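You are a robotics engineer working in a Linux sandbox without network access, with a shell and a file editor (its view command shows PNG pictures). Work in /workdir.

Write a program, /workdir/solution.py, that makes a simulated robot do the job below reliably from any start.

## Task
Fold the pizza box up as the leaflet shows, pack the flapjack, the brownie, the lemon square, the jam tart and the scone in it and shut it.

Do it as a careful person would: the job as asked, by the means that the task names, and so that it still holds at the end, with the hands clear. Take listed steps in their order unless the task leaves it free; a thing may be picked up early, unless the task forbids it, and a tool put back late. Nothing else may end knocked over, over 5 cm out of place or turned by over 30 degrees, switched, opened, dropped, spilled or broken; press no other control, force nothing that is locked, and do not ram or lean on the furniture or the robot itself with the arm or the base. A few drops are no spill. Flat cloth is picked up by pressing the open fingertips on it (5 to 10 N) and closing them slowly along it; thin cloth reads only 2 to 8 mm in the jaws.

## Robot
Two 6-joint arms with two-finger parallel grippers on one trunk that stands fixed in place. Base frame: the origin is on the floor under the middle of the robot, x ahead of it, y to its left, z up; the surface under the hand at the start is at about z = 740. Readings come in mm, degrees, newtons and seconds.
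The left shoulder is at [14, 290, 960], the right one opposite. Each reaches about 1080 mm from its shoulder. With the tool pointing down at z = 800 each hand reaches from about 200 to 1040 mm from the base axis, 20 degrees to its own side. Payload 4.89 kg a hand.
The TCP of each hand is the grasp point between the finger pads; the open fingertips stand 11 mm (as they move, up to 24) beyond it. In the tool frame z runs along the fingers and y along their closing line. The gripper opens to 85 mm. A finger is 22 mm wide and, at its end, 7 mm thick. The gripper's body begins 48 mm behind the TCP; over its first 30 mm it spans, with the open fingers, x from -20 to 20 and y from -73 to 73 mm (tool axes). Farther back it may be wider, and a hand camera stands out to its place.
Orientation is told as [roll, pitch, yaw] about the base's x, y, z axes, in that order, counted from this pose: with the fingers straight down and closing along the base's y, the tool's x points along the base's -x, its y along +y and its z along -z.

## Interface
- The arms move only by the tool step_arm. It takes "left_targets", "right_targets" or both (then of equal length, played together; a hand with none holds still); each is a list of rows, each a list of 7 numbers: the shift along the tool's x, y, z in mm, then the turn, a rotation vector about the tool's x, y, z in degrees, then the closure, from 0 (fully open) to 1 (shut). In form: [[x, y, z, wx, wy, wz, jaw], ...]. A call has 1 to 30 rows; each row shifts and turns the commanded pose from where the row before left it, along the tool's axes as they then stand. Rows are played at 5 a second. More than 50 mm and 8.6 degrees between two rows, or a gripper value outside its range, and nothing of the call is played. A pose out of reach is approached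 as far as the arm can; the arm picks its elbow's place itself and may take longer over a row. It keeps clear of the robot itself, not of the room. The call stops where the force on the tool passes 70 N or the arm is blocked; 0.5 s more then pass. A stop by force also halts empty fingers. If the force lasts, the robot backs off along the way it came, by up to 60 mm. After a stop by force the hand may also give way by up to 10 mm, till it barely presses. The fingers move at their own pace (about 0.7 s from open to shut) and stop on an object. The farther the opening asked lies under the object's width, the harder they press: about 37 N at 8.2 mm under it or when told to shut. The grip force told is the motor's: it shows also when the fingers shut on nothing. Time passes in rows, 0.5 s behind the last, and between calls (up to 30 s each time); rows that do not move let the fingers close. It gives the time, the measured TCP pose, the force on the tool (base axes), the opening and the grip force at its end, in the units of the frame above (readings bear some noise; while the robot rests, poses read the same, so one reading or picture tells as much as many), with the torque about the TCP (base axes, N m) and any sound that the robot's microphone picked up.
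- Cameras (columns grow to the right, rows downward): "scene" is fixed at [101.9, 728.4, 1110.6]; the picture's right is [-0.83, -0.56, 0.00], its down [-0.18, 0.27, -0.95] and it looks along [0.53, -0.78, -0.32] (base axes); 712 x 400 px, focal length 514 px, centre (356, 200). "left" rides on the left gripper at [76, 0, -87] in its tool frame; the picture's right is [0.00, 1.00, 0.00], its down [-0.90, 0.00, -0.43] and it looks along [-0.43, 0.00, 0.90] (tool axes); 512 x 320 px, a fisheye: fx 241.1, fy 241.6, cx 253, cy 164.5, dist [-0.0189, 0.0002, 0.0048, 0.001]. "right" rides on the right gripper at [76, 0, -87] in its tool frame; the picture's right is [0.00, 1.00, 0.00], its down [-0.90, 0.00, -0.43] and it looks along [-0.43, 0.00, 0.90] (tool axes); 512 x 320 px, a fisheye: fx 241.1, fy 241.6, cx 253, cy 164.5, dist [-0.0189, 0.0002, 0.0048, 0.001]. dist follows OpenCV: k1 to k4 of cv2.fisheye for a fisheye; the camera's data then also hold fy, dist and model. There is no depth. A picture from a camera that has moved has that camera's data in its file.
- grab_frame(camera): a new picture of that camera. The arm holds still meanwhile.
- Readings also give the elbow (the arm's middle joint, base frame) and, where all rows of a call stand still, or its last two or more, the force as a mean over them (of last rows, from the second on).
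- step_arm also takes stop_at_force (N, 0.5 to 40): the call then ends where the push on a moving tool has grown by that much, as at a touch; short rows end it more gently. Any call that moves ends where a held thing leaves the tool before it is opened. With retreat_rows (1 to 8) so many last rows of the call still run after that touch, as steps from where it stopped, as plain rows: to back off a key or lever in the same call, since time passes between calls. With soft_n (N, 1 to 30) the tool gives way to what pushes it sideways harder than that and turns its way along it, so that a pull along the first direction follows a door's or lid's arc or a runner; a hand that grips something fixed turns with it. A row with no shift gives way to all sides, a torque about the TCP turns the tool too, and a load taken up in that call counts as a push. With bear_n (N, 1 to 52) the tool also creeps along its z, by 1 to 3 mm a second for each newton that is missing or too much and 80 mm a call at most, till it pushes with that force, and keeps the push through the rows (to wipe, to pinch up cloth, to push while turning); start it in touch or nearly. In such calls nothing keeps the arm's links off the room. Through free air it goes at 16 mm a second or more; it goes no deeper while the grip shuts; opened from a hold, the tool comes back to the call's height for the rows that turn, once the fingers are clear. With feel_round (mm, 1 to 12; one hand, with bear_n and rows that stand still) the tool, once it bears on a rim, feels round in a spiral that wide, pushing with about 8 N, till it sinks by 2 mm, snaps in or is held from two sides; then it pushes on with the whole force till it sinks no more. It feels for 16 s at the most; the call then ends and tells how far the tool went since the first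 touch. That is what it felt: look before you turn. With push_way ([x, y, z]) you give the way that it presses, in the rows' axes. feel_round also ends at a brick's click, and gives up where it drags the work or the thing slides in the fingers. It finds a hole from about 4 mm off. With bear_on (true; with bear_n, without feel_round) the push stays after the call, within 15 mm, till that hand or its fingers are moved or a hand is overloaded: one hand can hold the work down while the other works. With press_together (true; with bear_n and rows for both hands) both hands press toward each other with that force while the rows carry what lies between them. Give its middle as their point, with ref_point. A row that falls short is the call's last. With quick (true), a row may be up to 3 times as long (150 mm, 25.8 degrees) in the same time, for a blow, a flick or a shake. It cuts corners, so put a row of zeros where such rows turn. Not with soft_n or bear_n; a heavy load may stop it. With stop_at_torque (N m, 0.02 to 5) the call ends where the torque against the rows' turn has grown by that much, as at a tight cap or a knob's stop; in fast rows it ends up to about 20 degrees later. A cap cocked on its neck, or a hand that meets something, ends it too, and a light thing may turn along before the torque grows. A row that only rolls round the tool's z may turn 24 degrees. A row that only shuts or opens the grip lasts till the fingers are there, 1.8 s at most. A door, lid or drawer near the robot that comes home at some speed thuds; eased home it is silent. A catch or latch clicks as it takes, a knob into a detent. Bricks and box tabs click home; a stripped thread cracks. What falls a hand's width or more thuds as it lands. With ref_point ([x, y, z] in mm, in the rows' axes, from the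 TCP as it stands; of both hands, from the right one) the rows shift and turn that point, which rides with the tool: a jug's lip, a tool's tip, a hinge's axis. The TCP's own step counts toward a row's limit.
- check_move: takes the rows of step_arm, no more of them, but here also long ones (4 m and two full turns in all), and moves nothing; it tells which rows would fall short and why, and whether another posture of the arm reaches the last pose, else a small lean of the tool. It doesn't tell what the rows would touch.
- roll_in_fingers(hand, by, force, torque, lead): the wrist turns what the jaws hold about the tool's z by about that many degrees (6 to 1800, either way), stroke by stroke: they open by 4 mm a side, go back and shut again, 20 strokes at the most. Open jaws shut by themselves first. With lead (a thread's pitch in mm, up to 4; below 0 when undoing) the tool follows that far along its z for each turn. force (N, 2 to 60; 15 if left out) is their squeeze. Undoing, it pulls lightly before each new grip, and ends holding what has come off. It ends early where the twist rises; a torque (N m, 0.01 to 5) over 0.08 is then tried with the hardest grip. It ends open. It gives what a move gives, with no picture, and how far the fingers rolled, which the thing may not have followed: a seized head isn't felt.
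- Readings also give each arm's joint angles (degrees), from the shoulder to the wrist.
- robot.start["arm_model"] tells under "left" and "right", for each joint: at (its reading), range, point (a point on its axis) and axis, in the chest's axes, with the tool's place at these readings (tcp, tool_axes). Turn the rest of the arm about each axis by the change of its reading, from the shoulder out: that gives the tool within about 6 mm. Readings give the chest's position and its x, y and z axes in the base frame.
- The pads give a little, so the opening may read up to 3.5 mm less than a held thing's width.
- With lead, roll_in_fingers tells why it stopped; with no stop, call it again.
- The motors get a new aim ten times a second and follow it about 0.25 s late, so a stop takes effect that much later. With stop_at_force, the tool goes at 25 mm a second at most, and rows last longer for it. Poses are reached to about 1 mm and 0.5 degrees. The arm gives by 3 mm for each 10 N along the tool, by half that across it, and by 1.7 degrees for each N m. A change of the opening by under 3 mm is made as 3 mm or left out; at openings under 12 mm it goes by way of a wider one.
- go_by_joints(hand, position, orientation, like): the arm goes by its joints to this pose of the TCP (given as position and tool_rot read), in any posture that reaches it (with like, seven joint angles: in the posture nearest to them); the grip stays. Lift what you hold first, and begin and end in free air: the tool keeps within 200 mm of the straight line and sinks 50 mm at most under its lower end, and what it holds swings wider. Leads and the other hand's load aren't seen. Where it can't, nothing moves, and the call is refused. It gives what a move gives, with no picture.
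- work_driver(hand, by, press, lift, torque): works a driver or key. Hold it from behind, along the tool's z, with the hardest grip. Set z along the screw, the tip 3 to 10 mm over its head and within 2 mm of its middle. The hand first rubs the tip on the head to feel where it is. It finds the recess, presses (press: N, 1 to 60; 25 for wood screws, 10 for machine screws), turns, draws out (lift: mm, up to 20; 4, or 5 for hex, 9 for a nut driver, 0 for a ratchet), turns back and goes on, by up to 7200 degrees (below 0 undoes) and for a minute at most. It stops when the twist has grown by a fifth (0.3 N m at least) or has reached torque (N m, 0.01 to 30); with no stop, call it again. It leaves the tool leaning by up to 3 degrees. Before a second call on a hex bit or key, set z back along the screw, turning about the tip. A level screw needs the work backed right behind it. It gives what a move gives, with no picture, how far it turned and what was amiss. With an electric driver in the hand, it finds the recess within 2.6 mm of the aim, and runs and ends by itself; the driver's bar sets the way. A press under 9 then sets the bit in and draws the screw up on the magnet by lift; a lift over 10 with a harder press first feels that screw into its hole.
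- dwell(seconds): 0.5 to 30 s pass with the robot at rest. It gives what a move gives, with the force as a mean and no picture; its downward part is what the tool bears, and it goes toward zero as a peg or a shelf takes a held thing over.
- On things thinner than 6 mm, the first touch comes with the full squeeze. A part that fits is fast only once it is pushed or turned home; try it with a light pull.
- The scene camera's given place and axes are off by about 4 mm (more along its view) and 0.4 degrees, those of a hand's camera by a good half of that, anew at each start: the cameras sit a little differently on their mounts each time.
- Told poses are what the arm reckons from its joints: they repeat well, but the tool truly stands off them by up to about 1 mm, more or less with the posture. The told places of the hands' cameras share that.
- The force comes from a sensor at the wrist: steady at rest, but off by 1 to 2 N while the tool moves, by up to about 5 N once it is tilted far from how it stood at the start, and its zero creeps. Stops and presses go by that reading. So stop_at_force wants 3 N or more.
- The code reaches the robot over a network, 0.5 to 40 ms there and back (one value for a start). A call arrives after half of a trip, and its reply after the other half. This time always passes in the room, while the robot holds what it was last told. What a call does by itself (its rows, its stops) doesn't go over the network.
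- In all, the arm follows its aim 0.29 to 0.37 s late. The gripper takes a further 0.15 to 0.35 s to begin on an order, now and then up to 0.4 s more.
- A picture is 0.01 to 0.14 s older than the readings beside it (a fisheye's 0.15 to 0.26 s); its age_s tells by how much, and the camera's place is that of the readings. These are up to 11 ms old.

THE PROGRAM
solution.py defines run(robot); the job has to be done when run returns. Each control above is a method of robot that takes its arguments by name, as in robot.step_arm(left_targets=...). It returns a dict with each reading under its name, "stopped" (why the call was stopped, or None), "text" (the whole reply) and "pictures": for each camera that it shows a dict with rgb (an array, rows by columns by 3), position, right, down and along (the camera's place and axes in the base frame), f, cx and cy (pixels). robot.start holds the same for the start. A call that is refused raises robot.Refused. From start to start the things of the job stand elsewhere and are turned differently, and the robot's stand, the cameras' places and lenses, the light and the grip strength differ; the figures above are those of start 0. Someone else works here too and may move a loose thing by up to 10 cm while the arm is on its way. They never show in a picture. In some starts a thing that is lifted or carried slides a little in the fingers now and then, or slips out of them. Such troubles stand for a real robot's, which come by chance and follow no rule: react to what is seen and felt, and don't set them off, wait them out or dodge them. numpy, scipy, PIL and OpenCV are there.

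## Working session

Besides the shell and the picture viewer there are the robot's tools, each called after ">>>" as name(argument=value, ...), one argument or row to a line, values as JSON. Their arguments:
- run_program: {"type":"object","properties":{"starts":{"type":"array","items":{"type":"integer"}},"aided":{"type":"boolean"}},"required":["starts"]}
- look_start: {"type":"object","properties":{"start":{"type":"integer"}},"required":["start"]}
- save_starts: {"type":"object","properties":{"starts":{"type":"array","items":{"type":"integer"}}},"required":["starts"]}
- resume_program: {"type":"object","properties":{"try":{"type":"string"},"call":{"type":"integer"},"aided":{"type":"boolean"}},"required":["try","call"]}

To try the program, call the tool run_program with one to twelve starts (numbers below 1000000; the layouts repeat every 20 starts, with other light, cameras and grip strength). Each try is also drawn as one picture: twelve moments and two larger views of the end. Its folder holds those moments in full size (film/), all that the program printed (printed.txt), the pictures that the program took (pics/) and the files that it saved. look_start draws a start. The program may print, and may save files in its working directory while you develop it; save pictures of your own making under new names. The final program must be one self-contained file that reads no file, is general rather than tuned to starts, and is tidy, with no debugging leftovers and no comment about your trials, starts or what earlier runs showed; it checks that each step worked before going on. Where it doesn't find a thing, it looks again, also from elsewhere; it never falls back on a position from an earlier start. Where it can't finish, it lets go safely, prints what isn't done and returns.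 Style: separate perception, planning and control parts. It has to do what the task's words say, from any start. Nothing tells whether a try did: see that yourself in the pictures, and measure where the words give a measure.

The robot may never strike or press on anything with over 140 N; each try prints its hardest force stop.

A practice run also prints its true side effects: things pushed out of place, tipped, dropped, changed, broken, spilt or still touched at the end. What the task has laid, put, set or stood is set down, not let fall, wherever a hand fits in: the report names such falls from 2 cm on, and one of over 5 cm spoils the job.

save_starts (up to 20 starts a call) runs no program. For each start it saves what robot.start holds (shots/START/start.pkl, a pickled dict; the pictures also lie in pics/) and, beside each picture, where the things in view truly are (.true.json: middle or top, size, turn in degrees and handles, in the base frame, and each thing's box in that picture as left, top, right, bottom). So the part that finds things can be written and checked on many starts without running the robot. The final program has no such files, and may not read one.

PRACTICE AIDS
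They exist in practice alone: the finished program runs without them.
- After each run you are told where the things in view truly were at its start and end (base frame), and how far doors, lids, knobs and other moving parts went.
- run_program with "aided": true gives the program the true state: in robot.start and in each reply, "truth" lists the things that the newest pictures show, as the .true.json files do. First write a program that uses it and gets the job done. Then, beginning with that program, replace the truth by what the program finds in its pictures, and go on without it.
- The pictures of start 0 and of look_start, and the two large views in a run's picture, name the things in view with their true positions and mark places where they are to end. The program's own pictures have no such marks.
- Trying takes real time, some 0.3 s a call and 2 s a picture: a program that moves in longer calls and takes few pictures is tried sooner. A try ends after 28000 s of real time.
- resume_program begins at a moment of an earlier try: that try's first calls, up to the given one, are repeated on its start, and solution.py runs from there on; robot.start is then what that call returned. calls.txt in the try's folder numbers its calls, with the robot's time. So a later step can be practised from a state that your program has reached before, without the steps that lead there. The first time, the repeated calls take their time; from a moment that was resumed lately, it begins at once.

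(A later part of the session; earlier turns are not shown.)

```bash
cd /workdir; cat src/6_job.py
```

```text
class Job:
    """The steps of the job. Each tells whether it is seen or felt to have worked."""

    def __init__(self, robot):
        self.rig = Rig(robot)
        self.eyes = Eyes(self.rig)
        self.blank = None       # the box as it was first found
        self.cakes = {}         # where each cake that is still to be packed was last seen
        self.packed = set()
        self.carrying = None    # the transfer under way, while the fingers are shut on a cake

    @property
    def box(self):
        return self.eyes.box

    def go(self, hand, *path, **options):
        return self.rig.go(hand, *self.box.path(path), **options)

    def travel(self, goals, height=95.0):
        self.rig.travel({hand: self.box.pose(goal) for hand, goal in goals.items()}, height)

    def run(self):
        steps = [
            ("find the blank", self.find_blank),
            *[(f"fold the {fold.crease} up", partial(self.fold_panel, fold)) for fold in SIDES],
            *[(f"turn the {ear.crease} in", partial(self.turn_ear, ear)) for ear in FRONT_EARS],
            ("crease the inner wall", partial(self.fold_panel, INNER_WALL)),
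            ("lift the front wall", self.lift_front_wall),
            ("roll the front wall over and latch it", self.latch_front_wall),
            *[(f"turn the {ear.crease} in", partial(self.turn_ear, ear)) for ear in BACK_EARS],
            *[(f"crease the {fold.crease}", partial(self.fold_panel, fold)) for fold in (*WINGS, FLAP)],
            ("raise the back wall and the lid", self.raise_lid),
            ("push the box to where both hands can work on it", self.push_box),
            *[(f"pack the {cake.name}", partial(self.pack, cake)) for cake in CAKES],
            ("see that all cakes lie in the box", self.check_packing),
            ("tuck the wings in", self.tuck_wings),
            ("press the lid shut", self.shut_lid),
        ]
        for index, (name, step) in enumerate(steps):
            if not self.achieve(name, step):
                self.let_go()
                print("Not done:", "; ".join(name for name, _ in steps[index:]))
                return
        print("The box is folded, packed and shut.")

    def achieve(self, name, step):
        for _ in range(4):
            try:
                if step():
                    return True
                print(f"Could not {name} at this go.")
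            except Trouble as trouble:
                print(f"Could not {name} at this go: {trouble}.")
                self.let_go()
        return False

    def let_go(self):
        """Sets down what is held, frees the fingers and lifts both hands clear."""
        try:
            self.set_down()
            for hand in HANDS:
                self.rig.resync(hand)
                aim = self.rig.aim[hand]
                if aim.gap < 30 and self.rig.pose(hand).gap > 1.5:
                    self.rig.go(hand, *[aim.opened(40)] * 3)
                self.rig.rise(hand, max(20.0, TABLE + 130 - aim.tip[2]))
        except Trouble as trouble:
            print(f"Could not let go cleanly: {trouble}.")

    # ---- finding the blank -----------------------------------------------------------

    def find_blank(self):
        rig, eyes = self.rig, self.eyes
        if not eyes.discover(eyes.views()):
            rig.travel({hand: at_tip([480, y, TABLE + 330], facing(0, 15), OPEN)
                        for hand, y in zip(HANDS, (250, -150))}, 300)
            if not eyes.discover(eyes.views()):
                return False
        roughly, views, places = self.box, [], []
        for poses in CALIBRATION_POSES:
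            rig.move({hand: [roughly.pose(pose)] for hand, pose in poses.items()})
            views += eyes.views()
            if not eyes.discover(views[-3:]):
                return False
            places.append(self.box.origin)
        if np.ptp(places, axis=0).max() > 16:
            return False
        eyes.calibrate(views)
        self.blank = self.box
        return True

    # ---- folding ---------------------------------------------------------------------

    def take_positions(self, hand, pose, pin, pin_axes=None, newtons=40):
        """Brings a hand over its work and pins the card with the other, after a fresh look."""
        holder = other(hand)
        spot = at_tip([*pin, CARD], AWAY[holder] if pin_axes is None else pin_axes)
        if np.linalg.norm(self.box.pose(spot).tip - self.rig.pose(holder).tip) > 6:
            for _ in range(3):
                before = self.box
                self.travel({hand: pose.shifted(y=100 if hand == "left" else -100)}, 80)
                self.travel({holder: spot.shifted(z=45)}, 80)
                if np.linalg.norm(self.eyes.look().origin - before.origin) < 12:
                    break
            self.rig.hold_down(holder, self.box.pose(spot), newtons)
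        self.travel({hand: pose}, 80)
        self.eyes.look()

    def fold_panel(self, fold):
        crease = fold.crease
        self.take_positions(fold.hand, fold.finger(fold.width + 6, 80), fold.pin)
        for hold in (fold.hold, 2 * fold.hold):
            if self.box[crease] >= fold.rest - 2.5 - 6 * (fold is INNER_WALL):
                break
            angle = self.box[crease]
            if angle < 36:          # From above, lower angles look too much like flat to be relied on.
                self.pry(fold)
                angle = PRIED
                self.eyes.assume({crease: angle}, 6.0)
                self.eyes.look()
            self.swing(fold, angle, hold)
            if fold in SIDES:       # On the way over, its ears meet the floor and bend outward.
                self.eyes.assume({name: -11 for name in CREASES if PANELS[name].parent == crease}, 4.0)
            self.eyes.look({crease: fold.rest})
        return self.box[crease] >= fold.least

    def pry(self, fold):
        """Lifts a flat panel by friction: a fingertip presses on its edge and arcs upward."""
        hand, edge, push, stiffness = fold.hand, fold.width, 19.0, 2.2
        peak = 60 if fold is INNER_WALL else 40
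        if fold is INNER_WALL:      # Its crease lies just beyond another that yields with it.
            edge -= 1.5
        self.go(hand, fold.finger(edge + 6, 80), fold.finger(edge + 4, 20), *[fold.finger(edge + 4, 5)] * 3)
        unloaded, radius = self.rig.force(hand), edge - push / stiffness
        way = [(edge + 4, 1), (edge + 3, -2), (edge, -2), (edge - 3, -2), (radius, -2), (radius, -2),
               (radius, 1), (radius, 4), (radius, 4), (radius, 4)]
        self.go(hand, *[fold.finger(out, up) for out, up in way])
        felt = (self.rig.force(hand) - unloaded) @ self.box.axes @ fold.out
        radius -= np.clip((push - felt) / stiffness, -3, 4)
        top = edge * sind(peak)
        self.go(hand, *fold.arc(radius, 5, 20), *fold.arc(radius, 20, peak),
                fold.finger(edge * cosd(peak) + 4, top), fold.finger(edge + 3, top - 6), fold.finger(edge + 5, 8))

    def swing(self, fold, angle, hold):
        """Takes a lifted panel well past its place, so that it springs back to it."""
        there, back = inner_wall_swing(angle) if fold is INNER_WALL else fold.swing(angle, fold.peak)
        beside = fold.finger(fold.width * cosd(angle) + 6, max(1, fold.width * sind(angle) - 10))
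        if angle > 30:
            self.go(fold.hand, beside.shifted(z=45))
        self.go(fold.hand, beside, there[0], *there, *[there[-1]] * 2)
        if hold:
            self.rig.wait(hold)
        self.go(fold.hand, *back, back[-1].shifted(z=55))

    def turn_ear(self, ear):
        for there, back in ear.sweeps():
            if all(in_reach(self.rig.bases[ear.hand], pose) for pose in self.box.path(there)):
                break
        above = there[0].shifted(z=60)
        if ear.end == "front":
            self.take_positions(ear.hand, above, (0, -15))
        else:
            self.take_positions(ear.hand, above, (0, 15), facing(0, 0, 19), 25)
        self.go(ear.hand, there[0].shifted(z=25), there[0])
        self.go(ear.hand, *there[1:], *[there[-1]] * 5, step=10)
        if ear.end == "back":       # Short of square, it would overhang the back wall and lock it.
            self.rig.wait(7)
        self.go(ear.hand, *back, back[-1].shifted(z=70))
        side = f"{ear.side} side"
        return self.eyes.look({ear.crease: 90, side: self.box[side]})[ear.crease] > (84 if ear.end == "back" else 70)

    def lift_front_wall(self):
        """Lifts the front wall by its inner wall, far enough for a finger to get under it."""
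        curl = self.box["inner wall"]
        self.take_positions("left", on_inner_wall(0, curl, 30, 40), INNER_WALL.pin)
        self.go("left", on_inner_wall(0, curl, 30), *[on_inner_wall(0, curl, 0)] * 3)
        if self.rig.pose("left").gap < 1.5:
            self.go("left", *[on_inner_wall(0, curl, 30)] * 3, on_inner_wall(0, curl, 30, 40))
            self.eyes.look({"inner wall": curl})
            return False
        self.go("left", *[on_inner_wall(wall, curl - wall / 5, 0) for wall in range(8, 57, 8)],
                on_inner_wall(40, curl - 4, 0), on_inner_wall(26, curl - 2, 0),
                *[on_inner_wall(26, curl - 2, 40)] * 3, on_inner_wall(26, curl - 2, 40, 45))
        return self.eyes.look({"front wall": 24, "inner wall": curl})["front wall"] > 15

    def latch_front_wall(self):
        """Raises the front wall, rolls the inner wall over the ears and clicks its tabs home."""
        rig = self.rig
        self.take_positions("left", FRONT_WALL_RAISE[0], INNER_WALL.pin)
        self.go("left", *FRONT_WALL_RAISE)
        self.go("left", *FRONT_WALL_ROLL, step=4, spin=5)
        self.go("left", *[astride_front_wall(z, 5) for z in (24, 24, 24, 20, 20, 16, 16, 13, 13)])
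        wall_y = self.box.local(rig.pose("left").tip)[1]
        rig.rise("right", 70)
        self.go("right", over_tab(-20, 110), over_tab(wall_y - 3, 75))
        latched = any(self.press_tabs(wall_y + shift) for shift in (-2, -5, 0))
        self.go("right", over_tab(-20, 110))
        if not latched:
            pin = at_tip([*INNER_WALL.pin, CARD], AWAY["right"])
            self.travel({"right": pin.shifted(z=45)})
            rig.hold_down("right", self.box.pose(pin), 40)
            self.go("left", *FRONT_WALL_ROLL[::-1], *FRONT_WALL_RAISE[-3::-1])
            self.eyes.assume({"front wall": 52, "wall top": 33, "inner wall": 86}, 8.0)
            return False
        self.go("left", *[astride_front_wall(13, 45)] * 3, astride_front_wall(95, 45))
        self.eyes.assume({"front wall": 90, "wall top": 85, "inner wall": 95, "far side": 89, "near side": 89,
                          "far front ear": 90, "near front ear": 90}, 0.7)
        return True

    def press_tabs(self, y):
        """Presses on the rolled wall, harder and harder. Tells whether its tabs clicked."""
        rig = self.rig
        self.go("right", over_tab(y, 66), over_tab(y, 58), step=5)
        rig.heard = ""
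        for z in range(50, 10, -3):
            self.go("right", over_tab(y, z), over_tab(y, z), step=3)
            slid_off = rig.pose("right").tip[2] < TABLE + 38
            if rig.heard.count("click") >= 2 or slid_off or np.linalg.norm(rig.force("right")) > 56:
                break
        self.go("right", over_tab(y, 70))
        return "click" in rig.heard

    def raise_lid(self):
        """Lifts the lid by its flap, gets a finger behind it and bends it well over."""
        rig = self.rig
        self.travel({"right": on_flap(0, self.box["flap"], 0, 40, 70).shifted(y=-70)})
        self.travel({"left": at_tip([0, 81, 100], facing(0, 0, 40))})
        self.eyes.look()
        rig.hold_down("left", self.box.pose(at_tip([0, 81, 53], facing(0, 0, 40))), 30)
        if self.box["back wall"] + self.box["lid"] < 11:
            lift = next((way for way in lid_lifts(self.box["flap"]) if rig.reaches("right", self.box.path(way[::3]))), None)
            if lift is None:
                raise Trouble("the flap is out of reach")
            self.go("right", *lift)
            box = self.eyes.look({"back wall": 15, "lid": 1})
            if box["back wall"] + box["lid"] < 9:
                return False
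        push = lid_push(self.box["back wall"] + self.box["lid"])
        self.go("right", push[0].shifted(z=130), *push, push[-1])
        rig.wait(8)
        self.go("right", *push[-3:5:-2], at_tip([0, -300, 190], AWAY["right"]))
        rig.rise("left", 40)
        self.travel({"left": at_tip([20, 200, 200], facing(0, 15), OPEN), "right": LOOKOUTS[0][1]}, 150)
        box = self.eyes.look({"back wall": 45, "lid": 28, "far wing": 39, "near wing": 39})
        return box["back wall"] > 33 and box["lid"] > 20

    def push_box(self):
        shift = box_shift(self.box)
        if shift:
            self.travel({"left": at_front(112, 70)})
            self.eyes.look()
            self.go("left", at_front(104, 18))
            self.go("left", at_front(93 - shift, 18), step=10)
            self.go("left", at_front(110 - shift, 18), at_front(130 - shift, 130))
            self.eyes.box = self.box.but(dict(zip("xy", self.box.point([0, -shift, 0]))))
            self.eyes.look()
        return not box_shift(self.box)

    # ---- packing ---------------------------------------------------------------------

    def survey(self, wanted):
        """Looks from one place after another, noting the cakes that show. Tells whether this one did."""
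        glimpses = {cake: [] for cake in CAKES if cake not in self.packed}
        for hand, lookout in LOOKOUTS:
            lookout = self.blank.pose(lookout)
            if not in_reach(self.rig.bases[hand], lookout):
                continue
            self.park(other(hand))
            self.rig.travel({hand: lookout}, CARRY)
            view = self.eyes.views(hand)[0].above_fingers()
            for cake, earlier in glimpses.items():
                seen = can_show(view, cake) and find_cake(view, cake, lookout.tip, 240)
                if seen:
                    if any(np.linalg.norm(seen.place - old.place) < 7 for old in earlier):
                        self.cakes[cake] = seen
                    earlier.append(seen)
            if wanted in self.cakes:
                return True
        return False

    def park(self, hand):
        pose = within_reach(self.rig.bases[hand], self.blank.pose(PARKED[hand]))
        if np.linalg.norm(self.rig.aim[hand].tip - pose.tip) > 20:
            self.rig.travel({hand: pose}, CARRY)

    def choose_transfer(self, cake):
        neighbours = [(each, seen) for each, seen in self.cakes.items() if each is not cake]
        for transfer in plan_transfers(self.box, self.rig.bases, cake, self.cakes[cake], neighbours)[:12]:
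            self.park(other(transfer.hand))
            if self.rig.reaches(transfer.hand, [transfer.pick(CARRY / 2, OPEN), transfer.pick(0, OPEN),
                                                *transfer.carry(self.box, OPEN), transfer.put(0, OPEN)]):
                return transfer
        del self.cakes[cake]
        raise Trouble(f"the {cake.name} is out of reach")

    def hover_over(self, cake):
        """Brings a hand close over a cake, looking again as it comes. Gives the plan for taking it."""
        doubted = False
        for _ in range(5):
            if cake not in self.cakes and not self.survey(cake):
                raise Trouble(f"the {cake.name} is not to be seen")
            transfer = self.choose_transfer(cake)
            hand, above = transfer.hand, transfer.pick(55, cake.wide)
            crosses_lid = (self.box.local(self.rig.aim[hand].tip)[1] > -280) != (self.box.local(above.tip)[1] > -90)
            self.rig.travel({hand: above}, CARRY if crosses_lid else 95.0)
            view, = self.eyes.views(hand)
            if not can_show(view, cake):
                return transfer
            seen = find_cake(view, cake, transfer.source, 20)
            if seen is None:
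                self.cakes.clear()
                continue
            self.cakes[cake] = seen
            twist = 0.0 if cake.round else wrap(seen.yaw + 90 - transfer.source_yaw, cake.symmetry)
            if abs(twist) < 12:
                transfer = replace(transfer, source=seen.place, source_yaw=transfer.source_yaw + twist)
                self.rig.go(hand, transfer.pick(24, cake.wide))
                if doubted or still_lies(*self.eyes.views(hand), cake, seen):
                    return transfer
                doubted = True
        raise Trouble(f"the {cake.name} is not where it seemed to be")

    def holds_cake(self):
        transfer = self.carrying
        if self.rig.grip(transfer.hand) > 0.6:
            return True
        view, = self.eyes.views(transfer.hand)
        tip = self.rig.pose(transfer.hand).tip
        return find_cake(view, transfer.cake, tip, 14, tip[2] - GRIP_DEPTH - 2) is not None

    def set_down(self):
        """Ends a transfer that went wrong: a cake still in the fingers goes back where it was."""
        transfer = self.carrying
        if transfer is None:
            return
        hand, cake = transfer.hand, transfer.cake
        if self.holds_cake():
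            gap = self.rig.aim[hand].gap
            self.rig.travel({hand: transfer.pick(25, gap)}, CARRY)
            self.rig.go(hand, transfer.pick(0, gap), step=8)
        self.carrying = None
        self.cakes.pop(cake, None)
        self.rig.go(hand, *[self.rig.aim[hand].opened(cake.width + 10)] * 3)

    def pack(self, cake):
        rig = self.rig
        transfer = self.hover_over(cake)
        hand, loose = transfer.hand, cake.width + 6
        rig.go(hand, transfer.pick(24, cake.wide))
        if rig.go(hand, transfer.pick(0, cake.wide), step=2, stop_at_force=3.5):
            del self.cakes[cake]
            raise Trouble(f"the fingers met something beside the {cake.name}")
        self.carrying = transfer
        for tight in (cake.grip, cake.grip - 1):
            rig.go(hand, *[transfer.pick(0, cake.width + 4)] * 2)
            rig.go(hand, transfer.pick(0, tight))
            if rig.grip(hand) > 0.9 or rig.pose(hand).gap < cake.grip - 0.3:
                break
        rig.go(hand, transfer.pick(14, tight), step=4, still_holds=self.holds_cake)
        if not self.holds_cake():
            raise Trouble(f"the {cake.name} did not come along")
        rig.go(hand, transfer.pick(35, tight), *transfer.carry(self.box, tight), still_holds=self.holds_cake)
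        before = self.box
        transfer = transfer.following(before, self.eyes.look())
        if not self.holds_cake():
            raise Trouble(f"the {cake.name} was lost on the way")
        rig.go(hand, *[transfer.put(lift, tight) for lift in (80, 45, 24, 14, 8, 3, 0, -1.5, -1.5)])
        self.carrying = None
        del self.cakes[cake]
        rig.go(hand, *[transfer.put(-1.5, loose)] * 3, transfer.put(20, loose), transfer.put(70, loose))
        view, = self.eyes.views(hand)
        seen = find_cake(view, cake, transfer.target, 25)
        if seen and not is_packed(self.box, seen):
            self.cakes[cake] = seen
            return False
        self.packed.add(cake)
        return True

    def check_packing(self):
        """Looks into the box. A cake that doesn't show there is looked for all round it."""
        for hand in HANDS:
            self.park(hand)
        self.eyes.look()
        self.travel({"left": at_tip([10, 20, 130], facing(0, 15), OPEN)})
        view, = self.eyes.views("left")
        sightings = {cake: find_cake(view, cake, self.box.origin, 70) for cake in CAKES if can_show(view, cake)}
        strays = []
        for cake, seen in sightings.items():
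            if not (seen and is_packed(self.box, seen)):
                self.packed.discard(cake)
                if self.survey(cake) and not is_packed(self.box, self.cakes[cake]):
                    strays.append(cake)
                    self.pack(cake)
        return not strays

    # ---- shutting --------------------------------------------------------------------

    def follow_lid(self, states, **options):
        """Moves both hands through states of the lid, given as arguments of `at_wings`."""
        poses = [at_wings(*state) for state in states]
        self.rig.move({hand: [self.box.pose(pose[hand]) for pose in poses] for hand in HANDS}, **options)

    def tuck_wings(self):
        if sum(self.look_at_lid()) < 135:
            self.lower_lid()
        self.travel(CLEAR_OF_BOX)
        self.eyes.assume({"far wing": 87, "near wing": 87}, 3.0)
        box = self.eyes.look({"back wall": 90, "lid": 72})
        return box["back wall"] + box["lid"] > 145

    def look_at_lid(self):
        """Measures the lid's creases afresh. Gives the angles of the back wall and of the lid."""
        box = self.eyes.look({name: self.box[name] for name in ("back wall", "lid", "far wing", "near wing")})
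        return box["back wall"], box["lid"]

    def lower_lid(self):
        """Squeezes both wings in and brings the lid down by them, till they hold in the box."""
        rig = self.rig
        beside = at_wings(self.box["back wall"], self.box["lid"], 135, 8)
        self.travel({"right": beside["right"].shifted(y=-60, z=85).opened(0)}, 240)
        self.travel({hand: pose.shifted(z=60) for hand, pose in beside.items()}, 210)
        wall, lid = self.look_at_lid()
        self.follow_lid([(wall, lid, 130, 8)])
        self.follow_lid([(wall, lid, x, np.interp(x, [82, 108], [22, 8])) for x in (102, 90, 77, 77)], step=7)
        first, second = lid_descent(wall, lid)
        self.follow_lid([(*state, 77) for state in first], step=9)
        self.eyes.assume({"far wing": 99, "near wing": 99}, 4.0)
        self.eyes.look({"back wall": first[-1][0] - 3, "lid": first[-1][1] - 3})
        self.follow_lid([(*state, 77) for state in second], step=9)
        self.follow_lid([(*second[-1], x) for x in (77, 84, 100, 104)])
        rig.move({hand: [rig.aim[hand].shifted(z=70)] for hand in HANDS})

    def shut_lid(self):
        rig, upright = self.rig, facing(0)
        now = self.box["back wall"] + self.box["lid"] - 90.5
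        self.travel({"left": on_top(now, upright).shifted(z=12)})
        if self.go("left", on_top(now, upright), on_top(91, upright), step=2.5, stop_at_force=11):
            if self.box.local(rig.pose("left").tip)[2] > 58:
                self.guide_flap()
                return False
        self.travel(CLEAR_OF_BOX)
        rig.wait(3)
        box = self.eyes.look({"back wall": 90, "lid": 90, "far wing": 88, "near wing": 88})
        return box["back wall"] + box["lid"] > 175 and min(box["far wing"], box["near wing"]) > 60

    def guide_flap(self):
        """The flap has landed on the front wall: one hand nudges it in as the other presses."""
        self.travel({"left": at_flap(115, 90), "right": on_top(72, AWAY["right"]).shifted(z=20)})
        self.go("right", on_top(75, AWAY["right"]), step=6)
        self.go("left", at_flap(92, 68), at_flap(80, 65), at_flap(78, 65), step=6)
        self.go("right", on_top(81, AWAY["right"]), step=3, stop_at_force=11)
        self.go("left", at_flap(100, 75))
        self.travel(CLEAR_OF_BOX)
        self.eyes.look({"back wall": 90, "lid": 81})


def run(robot):
    Job(robot).run()
```

```bash
cd /workdir/w; cat dry.py; cat dry_out.txt | head -20; cat build.sh; cat dev.py
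```

```text
"""dry run of the real program with stubbed perception: reach, arm-arm, gripper-vs-card in travel"""
import sys,io,contextlib
from fake import *
from scipy.spatial import cKDTree
ns={}; exec(open('/workdir/w/final.py').read(),ns); globals().update({k:v for k,v in ns.items() if k not in('Rot','np')})
import os; ALL=os.environ.get('ALL')
def one(n):
    f=Fake(n); f.start['chest position']=f.d['chest position']; f.trav=False; b=f.T['pizza box']['centre']; f.plans=[]
    def cm(**k):
        (h,rows),=k.items(); h=h[:-8]; A=f.arm[h]; j=A.q.copy(); p,R=f.cmd[h]
        for r in rows:
            r=np.array(r); n_=int(max(np.linalg.norm(r[:3])/50,np.linalg.norm(r[3:6])/10))+1
            for t in np.arange(1,n_+1)/n_: j,e=A.ik(p+R@r[:3]*t,R@Rot.from_rotvec(r[3:6]*t,degrees=True).as_matrix(),j)
            p,R=p+R@r[:3],R@Rot.from_rotvec(r[3:6],degrees=True).as_matrix()
            if e>1 or j[2]<12: return {'text':'short'}
        return {'text':''}
    f.check_move=cm
    job=Job(f); eyes=job.eyes; eyes.box=Box({**dict.fromkeys(CREASES,0.),'x':b[0]+3,'y':b[1]+2,'yaw':1.})
    job.blank=eyes.box; eyes.discover=lambda v:True; eyes.calibrate=lambda v:None
    eyes.views=lambda *a:[type('V',(),{'clipped':False,'above_fingers':lambda s:s})()]*(len(a) or 3)
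    def look(e=None): eyes.assume(e or {},3); eyes.box=eyes.box.but(eyes.assumed); return eyes.box
    eyes.look=look
    where={c.name:Sighting(np.array(f.T[c.name]['centre'],float),f.T[c.name]['yaw'],.6) for c in CAKES}
    def fc(view,cake,centre,radius,foot=0):
        if radius==25: where[cake.name]=Sighting(np.array(centre),0,.6)
        f.nf=getattr(f,'nf',0)+(radius>100)
        return None if ALL and radius>100 and f.nf<62 else where[cake.name]
    ns['find_cake']=fc; ns['still_lies']=lambda *a:True; job.holds_cake=lambda:True
    ho=job.hover_over
    def hover(c):
        t=ho(c); f.plans.append('%s%d/%d/%d r%.0f'%(t.hand[0],t.source_yaw,t.target_yaw,t.tilt,finger_room(t,[(k,v) for k,v in job.cakes.items() if k is not c]))); return t
    job.hover_over=hover
    ach=job.achieve
    def achieve(name,step): f.tag=name; return ach(name,step)
    job.achieve=achieve
    tr=job.rig.travel
    def travel(*a,**k):
        P=np.concatenate([(lambda o:np.array([(x,y,1.4) for x in np.arange(o[:,0].min(),o[:,0].max()+1,5) for y in np.arange(o[:,1].min(),o[:,1].max()+1,5)]))(np.array(PANELS[m].outline))@A.T+s for m,(A,s) in eyes.box.frames().items()])
        f.tree=cKDTree(P[P[:,2]>748]) if (P[:,2]>748).any() else None; tr(*a,**k); f.tree=None
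    job.rig.travel=travel; f.tree=None
    note=f.note
    def note2(k,v,w=''):
        note(k,v,w+(' %s L%s R%s'%('T' if f.tree is not None else '',*[(f.cmd[h][0]-f.box).round().astype(int) for h in HANDS]) if k=='arms' else ''))
        if k=='arms' and f.tree is not None:
            for h in HANDS:
                for m,(a,b,r) in f.C[h].items():
                    if m[:3] in('pad','lin','pal','cam','bod'): note('card',f.tree.query(a+np.linspace(0,1,6)[:,None]*(b-a))[0].min()-r,h[0]+m+str((f.cmd[h][0]-f.box).round()))
    f.note=note2
    rp=f.reply
    def reply():
        o=rp(); o['text']='heard: click, click' if 'latch' in f.tag else ''
        for h in HANDS: o[h+'_grip_force']=2; o[h+'_finger_gap']=max(o[h+'_finger_gap'],2.7)
        return o
    f.reply=reply
    out=io.StringIO()
    with contextlib.redirect_stdout(out): job.run()
    print(n,round(f.t),*f.plans,out.getvalue().replace('The box is folded, packed and shut.\n','')[:300]); return f.W
if __name__=='__main__':
    from multiprocessing import Pool
    starts=[int(a) for a in sys.argv[1:]] or range(20); W={}
    for n,w in zip(starts,Pool(2).map(one,starts)):
        for k,v in w.items():
            if k not in W or v[0]<W[k][0]: W[k]=(*v,n)
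    lim={'ik':0,'radius':0,'elbow':-8,'wrist':0,'j7':0,'leaflet':10,'table':15,'arms':42,'card':6}
    for tag in dict.fromkeys(k[0] for k in W):
        s=' | '.join('%s %.0f %s s%d'%(k[1],*v) for k,v in W.items() if k[0]==tag and v[0]<lim[k[1]])
        if s: print(tag,'|',s)
3 528 r75/91/0 r8 r-9/1/0 r16 r-3/1/0 r15 r3/1/0 r25 r-6/1/0 rinf Could not pack the flapjack at this go: the flapjack is not to be seen.

4 522 r-89/-89/0 r7 r7/1/0 r16 r13/1/0 r16 r4/1/0 r11 r-5/1/0 rinf Could not pack the flapjack at this go: the flapjack is not to be seen.

5 527 r44/91/0 r7 r-40/1/0 r15 r-34/1/0 r16 r2/1/0 r36 r-7/1/0 rinf Could not pack the flapjack at this go: the flapjack is not to be seen.

9 526 r39/91/0 r8 r45/1/0 r17 r-39/1/0 r17 r-3/1/0 r36 r3/1/10 rinf Could not pack the flapjack at this go: the flapjack is not to be seen.

10 522 r73/91/0 r8 r-11/1/0 r17 r-5/1/10 r14 r1/1/0 r24 r-8/1/10 rinf Could not pack the flapjack at this go: the flapjack is not to be seen.

11 521 r86/91/0 r8 r2/1/10 r13 r8/1/0 r15 r-1/1/0 r12 r5/1/0 rinf Could not pack the flapjack at this go: the flapjack is not to be seen.

15 522 r80/91/0 r8 r-4/1/0 r16 r2/1/0 r16 r-7/1/0 r12 r-1/1/0 rinf Could not pack the flapjack at this go: the flapjack is not to be seen.

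16 520 r88/91/0 r7 r4/1/0 r16 r10/1/0 r17 r1/1/0 r12 r7/1/0 rinf Could not pack the flapjack at this go: the flapjack is not to be seen.

17 519 r-78/-89/0 r8 r18/1/-10 r14 r24/1/0 r16 r0/1/0 r5 r6/1/0 rinf Could not pack the flapjack at this go: the flapjack is not to be seen.

fold the far side up | arms 29 link-1/link1  L[75  3 37] R[-26 -29  14] s1
fold the near side up | arms 20 link-1/link-1  L[27 31 15] R[-69   1  37] s9
#!/bin/bash
# build.sh final | build.sh dev [extra python line]
cd /workdir; cat src/[0-9]_*.py > w/final.py
if [ "$1" = final ]; then cp w/final.py solution.py; else cat w/final.py w/dev.py > solution.py; echo "$2" >> solution.py; fi
python3 -m py_compile solution.py && wc -l solution.py


# ---- DEV HOOKS
import pickle as _pk, time as _time
np.set_printoptions(precision=1,suppress=True,linewidth=220)
class _Spy:
    def __init__(s,robot):
        s.r=robot; s.start=robot.start; s.Refused=robot.Refused; s.T={}; s.n=0; s.last=robot.start; s.rec=[]; s.es=[]; s.maxF=0; s.upd(robot.start); s.tag=''
    def upd(s,o):
        for t in o.get('truth') or []: s.T[t['name'].replace('pizza box ','').replace('left ','far ').replace('right ','near ').replace('lid wing','wing').replace('lid flap','flap')]=t
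        if 'clock' in o and 'left_position' in o: s.last=o
    def __getattr__(s,name):
        f=getattr(s.r,name)
        def call(**k):
            s.n+=1; o=f(**k); s.upd(o)
            if name=='step_arm':
                extra=[l for l in o['text'].split('\n') if not l.startswith(('left_','right_','chest','clock','left joints','right joints','stops so far'))]
                if extra: print('   NOTE',s.n,*[e[:120].replace('the commanded pose is now the measured one','').replace('the held thing left the tool','left').replace('stopped in ','') for e in extra])
                if _VERBOSE and any(v in s.tag for v in _VERBOSE): print('    ',s.n,*['%s F%s g%.1f/%.1f'%(h[0],np.array(o[h+'_ft_force']),o[h+'_finger_gap'],o[h+'_grip_force']) for h in HANDS if h+'_targets' in k],s.angles())
            if name=='check_move' and 'short' in o['text']: print(' short',end='')
            return o
        return call
    def angles(s):
        old=s.__dict__.setdefault('old',{}); out=[]
        for k in CREASES:
            if k in s.T and abs(s.T[k]['now']-old.get(k,0))>1.5: old[k]=s.T[k]['now']; out.append(_ab(k)+'=%.0f'%old[k])
        return ' '.join(out)
    def box(s):
        b=s.T.get('pizza box'); return b and Box({'x':b['centre'][0],'y':b['centre'][1],'yaw':wrap(b['yaw']-180),**{k:s.T[k]['now'] if k in s.T else 0 for k in CREASES}})
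def _ab(k): return ''.join(w[0] for w in k.split()).upper()+('g' if 'wing' in k else '')
_S=None; _VERBOSE=[]
_look=Eyes.look
def _dlook(self,expected=None):
    pre=dict(box=dict(self.box),assumed=dict(self.assumed),slack=dict(self.slack),expected=expected); b=_look(self,expected); t=_S.box()
    _S.rec.append(dict(kind='look',n=_S.n,tag=_S.tag,pre=pre,pics=_S.pics,cams={k:dict(c.__dict__) for k,c in self.cameras.items()},truth=t and dict(t)))
    if t:
        e=np.array([b[k]-t[k] for k in PLACEMENT])
        _S.es.append(e)
        if expected or np.abs(e).max()>4.5: print('  L',_S.n,'e%s'%e if np.abs(e).max()>4 else '',*['%s %.0f/%.0f'%(_ab(k),b[k],t[k]) for k in CREASES if k in (expected or {}) or abs(b[k]-t[k])>7 and k not in('wall top','inner wall')],'tilt' if _S.T['pizza box'].get('tilt',0)>1 else '')
    else: print('  L',_S.n,np.array([b[k] for k in PLACEMENT]),*['%s %.0f'%(_ab(k),b[k]) for k in (expected or {})])
    return b
Eyes.look=_dlook
_pics=Rig.pictures
def _dpics(self,names):
    p=_pics(self,names); _S.pics={k:{**v,'rgb':cv2.imencode('.png',np.asarray(v['rgb']))[1]} for k,v in p.items()}; return p
Rig.pictures=_dpics
_find=find_cake
def find_cake(view,cake,centre,radius,foot=CAKE_FOOT):
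    s=_find(view,cake,centre,radius,foot); t=_S.T.get(cake.name)
    _S.rec.append(dict(kind='cake',n=_S.n,tag=_S.tag,pics=_S.pics,cam=dict(view.camera.__dict__),name=view.name,args=(cake.name,np.array(centre),radius,foot),truth=t))
    e=None if s is None or not t else (s.place-t['centre'])[:2]
    if radius<100 and (s is None or e is None or np.abs(e).max()>3.5) or e is not None and np.abs(e).max()>8: print('  C',_S.n,cake.name[:5],'r%d'%radius,None if s is None else '%s %.2f'%(e,s.score))
    return s
_ach=Job.achieve
def _dach(self,name,step):
    global _RESUME
    if _RESUME:
        if name!=_RESUME['tag']: return True
        e=self.eyes; p=_RESUME['pre']; e.box=Box(p['box']); e.assumed=p['assumed']; e.slack=p['slack']
        for k,c in _RESUME['cams'].items(): e.cameras[k].__dict__.update({a:np.array(v) if a=='mount' else v for a,v in c.items()})
        for h in HANDS:
            if self.rig.aim[h].gap<1.5: self.rig.aim[h]=self.rig.aim[h].opened(0)
        self.blank=Box(_RESUME['blank']); _RESUME=None
    _S.tag=name; print('== %s [%d,'%(name,_S.n),end='')
    if _STOP and _STOP in name: raise StopIteration
    if _ONCE:
        if not step(): raise StopIteration
        return True
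    return _ach(self,name,step)
Job.achieve=_dach
_STOP=None
def run(robot):
    global _S
    _S=_Spy(robot)
    if _RESUME:
        _S.n=_RESUME['n']; _S.start={**_S.dwell(seconds=.5),'arm_model':_RESUME['arm'],'chest position':_RESUME['chest']}
    try:
        j=Job(_S); j.run()
        if _DWELL: a=_S.box(); j.rig.wait(30); j.rig.wait(30); j.eyes.views(); print('creep',a['lid'],_S.box()['lid'])
    except StopIteration: pass
    finally:
        t=_S.box(); print('END',_S.n,'%.0fs'%_S.last['clock'],t and ' '.join('%s=%.0f'%(_ab(k),v) for k,v in t.items()))
        if t: print('  cakes',*[t.local(_S.T[c.name]['centre']).round() for c in CAKES if c.name in _S.T])
        if _S.es: print('  pose err mean',np.mean(_S.es,0),'sd',np.std(_S.es,0))
        if _SAVE: _pk.dump(_S.rec,open('rec.pkl','wb'))
_SAVE=True
_RESUME=None; _ONCE=False; _TRACE=0
_move=Rig.move
def _dmove(self,paths,step=48.,spin=8.4,**k):
    if not _TRACE or k or any(self.aim[h].tip[2]>TABLE+_TRACEZ and p[-1].tip[2]>TABLE+_TRACEZ for h,p in paths.items()): return _move(self,paths,step,spin,**k)
    for i in range(0,max(map(len,paths.values())),_TRACE):
        _move(self,{h:p[i:i+_TRACE] or p[-1:] for h,p in paths.items()},step,spin); t=_S.box()
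        print('     ',_S.n,*['%s %s g%.0f F%s'%(h[0],t.local(self.pose(h).tip).round(),self.pose(h).gap,self.force(h).round()) for h in paths],_S.angles())
    return False
Rig.move=_dmove; _TRACEZ=70
_holds=Job.holds_cake
def _dholds(self):
    t=self.carrying; g=self.rig.grip(t.hand); r=_holds(self)
    if _HOLDPIC:
        v,=self.eyes.views(t.hand); tip=self.rig.pose(t.hand).tip; s=find_cake(v,t.cake,tip,14,tip[2]-GRIP_DEPTH-2); print('   hold %.1f/%.1f'%(self.rig.pose(t.hand).gap,g),s and round(s.score,2),end='')
    return r
Job.holds_cake=_dholds; _HOLDPIC=False
_DWELL=False
_sl=still_lies
def still_lies(view,cake,seen):
    a=fit_cake(view,cake,seen.place[None]); r=_sl(view,cake,seen); print(' %.2f'%a.score if r else 'ALARM %.2f'%a.score,end=' '); return r
_pt=Job.press_tabs
def _dpt(self,y):
    g=self.go; F=[0]
    def go(*a,**k): g(*a,**k); F[0]=max(F[0],np.linalg.norm(self.rig.force('right')))
    self.go=go; r=_pt(self,y); del self.go; print('   press %.0fN'%F[0],r); return r
Job.press_tabs=_dpt
```

```bash
cd /workdir/w; cat fake.py
```

```text
import numpy as np,pickle,json,glob,sys,io,contextlib
from scipy.spatial.transform import Rotation as Rot
from kin import *
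R0=np.diag([-1.,1.,-1.])
class Fake:
    class Refused(Exception): pass
    def __init__(s,n):
        d=pickle.load(open(f'/workdir/shots/{n}/start.pkl','rb')); s.d=d
        s.T={t['name']:t for f in glob.glob(f'/workdir/shots/{n}/pics/*.true.json') for t in json.load(open(f))['things']}
        s.box=s.T['pizza box']['centre']; s.arm={h:Arm(d['arm_model'][h],np.array(d['chest position'])) for h in ('left','right')}
        s.cmd={h:(np.array(d[h+'_position']),Rot.from_euler('xyz',d[h+'_tool_rot'],degrees=True).as_matrix()@R0) for h in s.arm}
        s.gap={h:85.3 for h in s.arm}; s.t=0; s.C={h:s.arm[h].caps(s.arm[h].q,85.3)[0] for h in s.arm}; s.start=s.reply(); s.tag='start'; s.W={}
    def reply(s):
        o={'stopped':None,'text':'clock','clock':s.t,'truth':list(s.T.values()),'pictures':s.d['pictures'],'arm_model':s.d['arm_model']}
        for h in s.arm:
            o[h+'_position']=list(s.cmd[h][0]); o[h+'_tool_rot']=list(Rot.from_matrix(s.cmd[h][1]@R0).as_euler('xyz',degrees=True)); o[h+'_finger_gap']=s.gap[h]; o[h+'_ft_force']=[0,0,0]
            q=s.arm[h].q; o[h+'_joint angles']=[q[0],q[1],0,*q[2:]]
        return o
    def note(s,k,v,w=''):
        k=(s.tag,k)
        if k not in s.W or v<s.W[k][0]: s.W[k]=(v,w)
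    def grab_frame(s,camera): return s.reply()
    def dwell(s,seconds): s.t+=seconds; return s.reply()
    def step_arm(s,left_targets=None,right_targets=None,**k):
        rows={h:r for h,r in (('left',left_targets),('right',right_targets)) if r}; lim=3 if k.get('quick') else 1
        for i in range(len(list(rows.values())[0])):
            for h,r in rows.items():
                p,R=s.cmd[h]; r=np.array(r[i]); assert np.linalg.norm(r[:3])<=50*lim and np.linalg.norm(r[3:6])<=8.6*lim
                s.cmd[h]=(p+R@r[:3],R@Rot.from_rotvec(r[3:6],degrees=True).as_matrix()); s.gap[h]=85.3*(1-r[6]); A=s.arm[h]
                q0=A.q; A.q,e=A.ik(*s.cmd[h]); 
                if e>2 and not s.__dict__.get('bad'): s.bad=1; print('IKFAIL',s.tag,h,(s.cmd[h][0]-s.box).round(),s.cmd[h][1][:,2].round(2),q0.round(),file=sys.stderr)
                s.C[h],W=A.caps(A.q,s.gap[h]); s.note('ik',1.5-e,h)
                s.note('radius',np.linalg.norm((W-A.P[0])[:2])-280,h); s.note('elbow',A.q[2]-20,h); s.note('wrist',min(A.q[4],180-A.q[4])-15,h); s.note('j7',170-abs(A.q[5]),h)
                s.note('leaflet',*leaflet(s.C[h],s.box))
                s.note('table',*min((min(a[2],b[2])-r-740,n) for n,(a,b,r) in s.C[h].items() if n[:3] not in('pad','bas','lin')))
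            s.note('arms',*clear(s.C['left'],s.C['right'])); s.t+=.2
        s.t+=.5
        return s.reply()
if __name__=='__main__':
    src=open('/workdir/solution.py').read(); ns={}; exec(src,ns)
    starts=[int(a) for a in sys.argv[1:]] or [0,1,4,7,9,14,17,18]; W={}
    for n in starts:
        f=Fake(n); ns['stage']=lambda t,f=f:setattr(f,'tag',t)
        with contextlib.redirect_stdout(io.StringIO()): ns['run'](f)
        for k,v in f.W.items():
            if k not in W or v[0]<W[k][0]: W[k]=(*v,n)
    print('time',round(f.t))
    lim={'ik':0,'radius':0,'elbow':0,'wrist':0,'j7':0,'leaflet':10,'table':15,'arms':25}
    for tag in dict.fromkeys(k[0] for k in W):
        print(tag,'|',' | '.join('%s %.0f %s s%d'%(k[1],*v) for k,v in W.items() if k[0]==tag and v[0]<lim[k[1]]))
```

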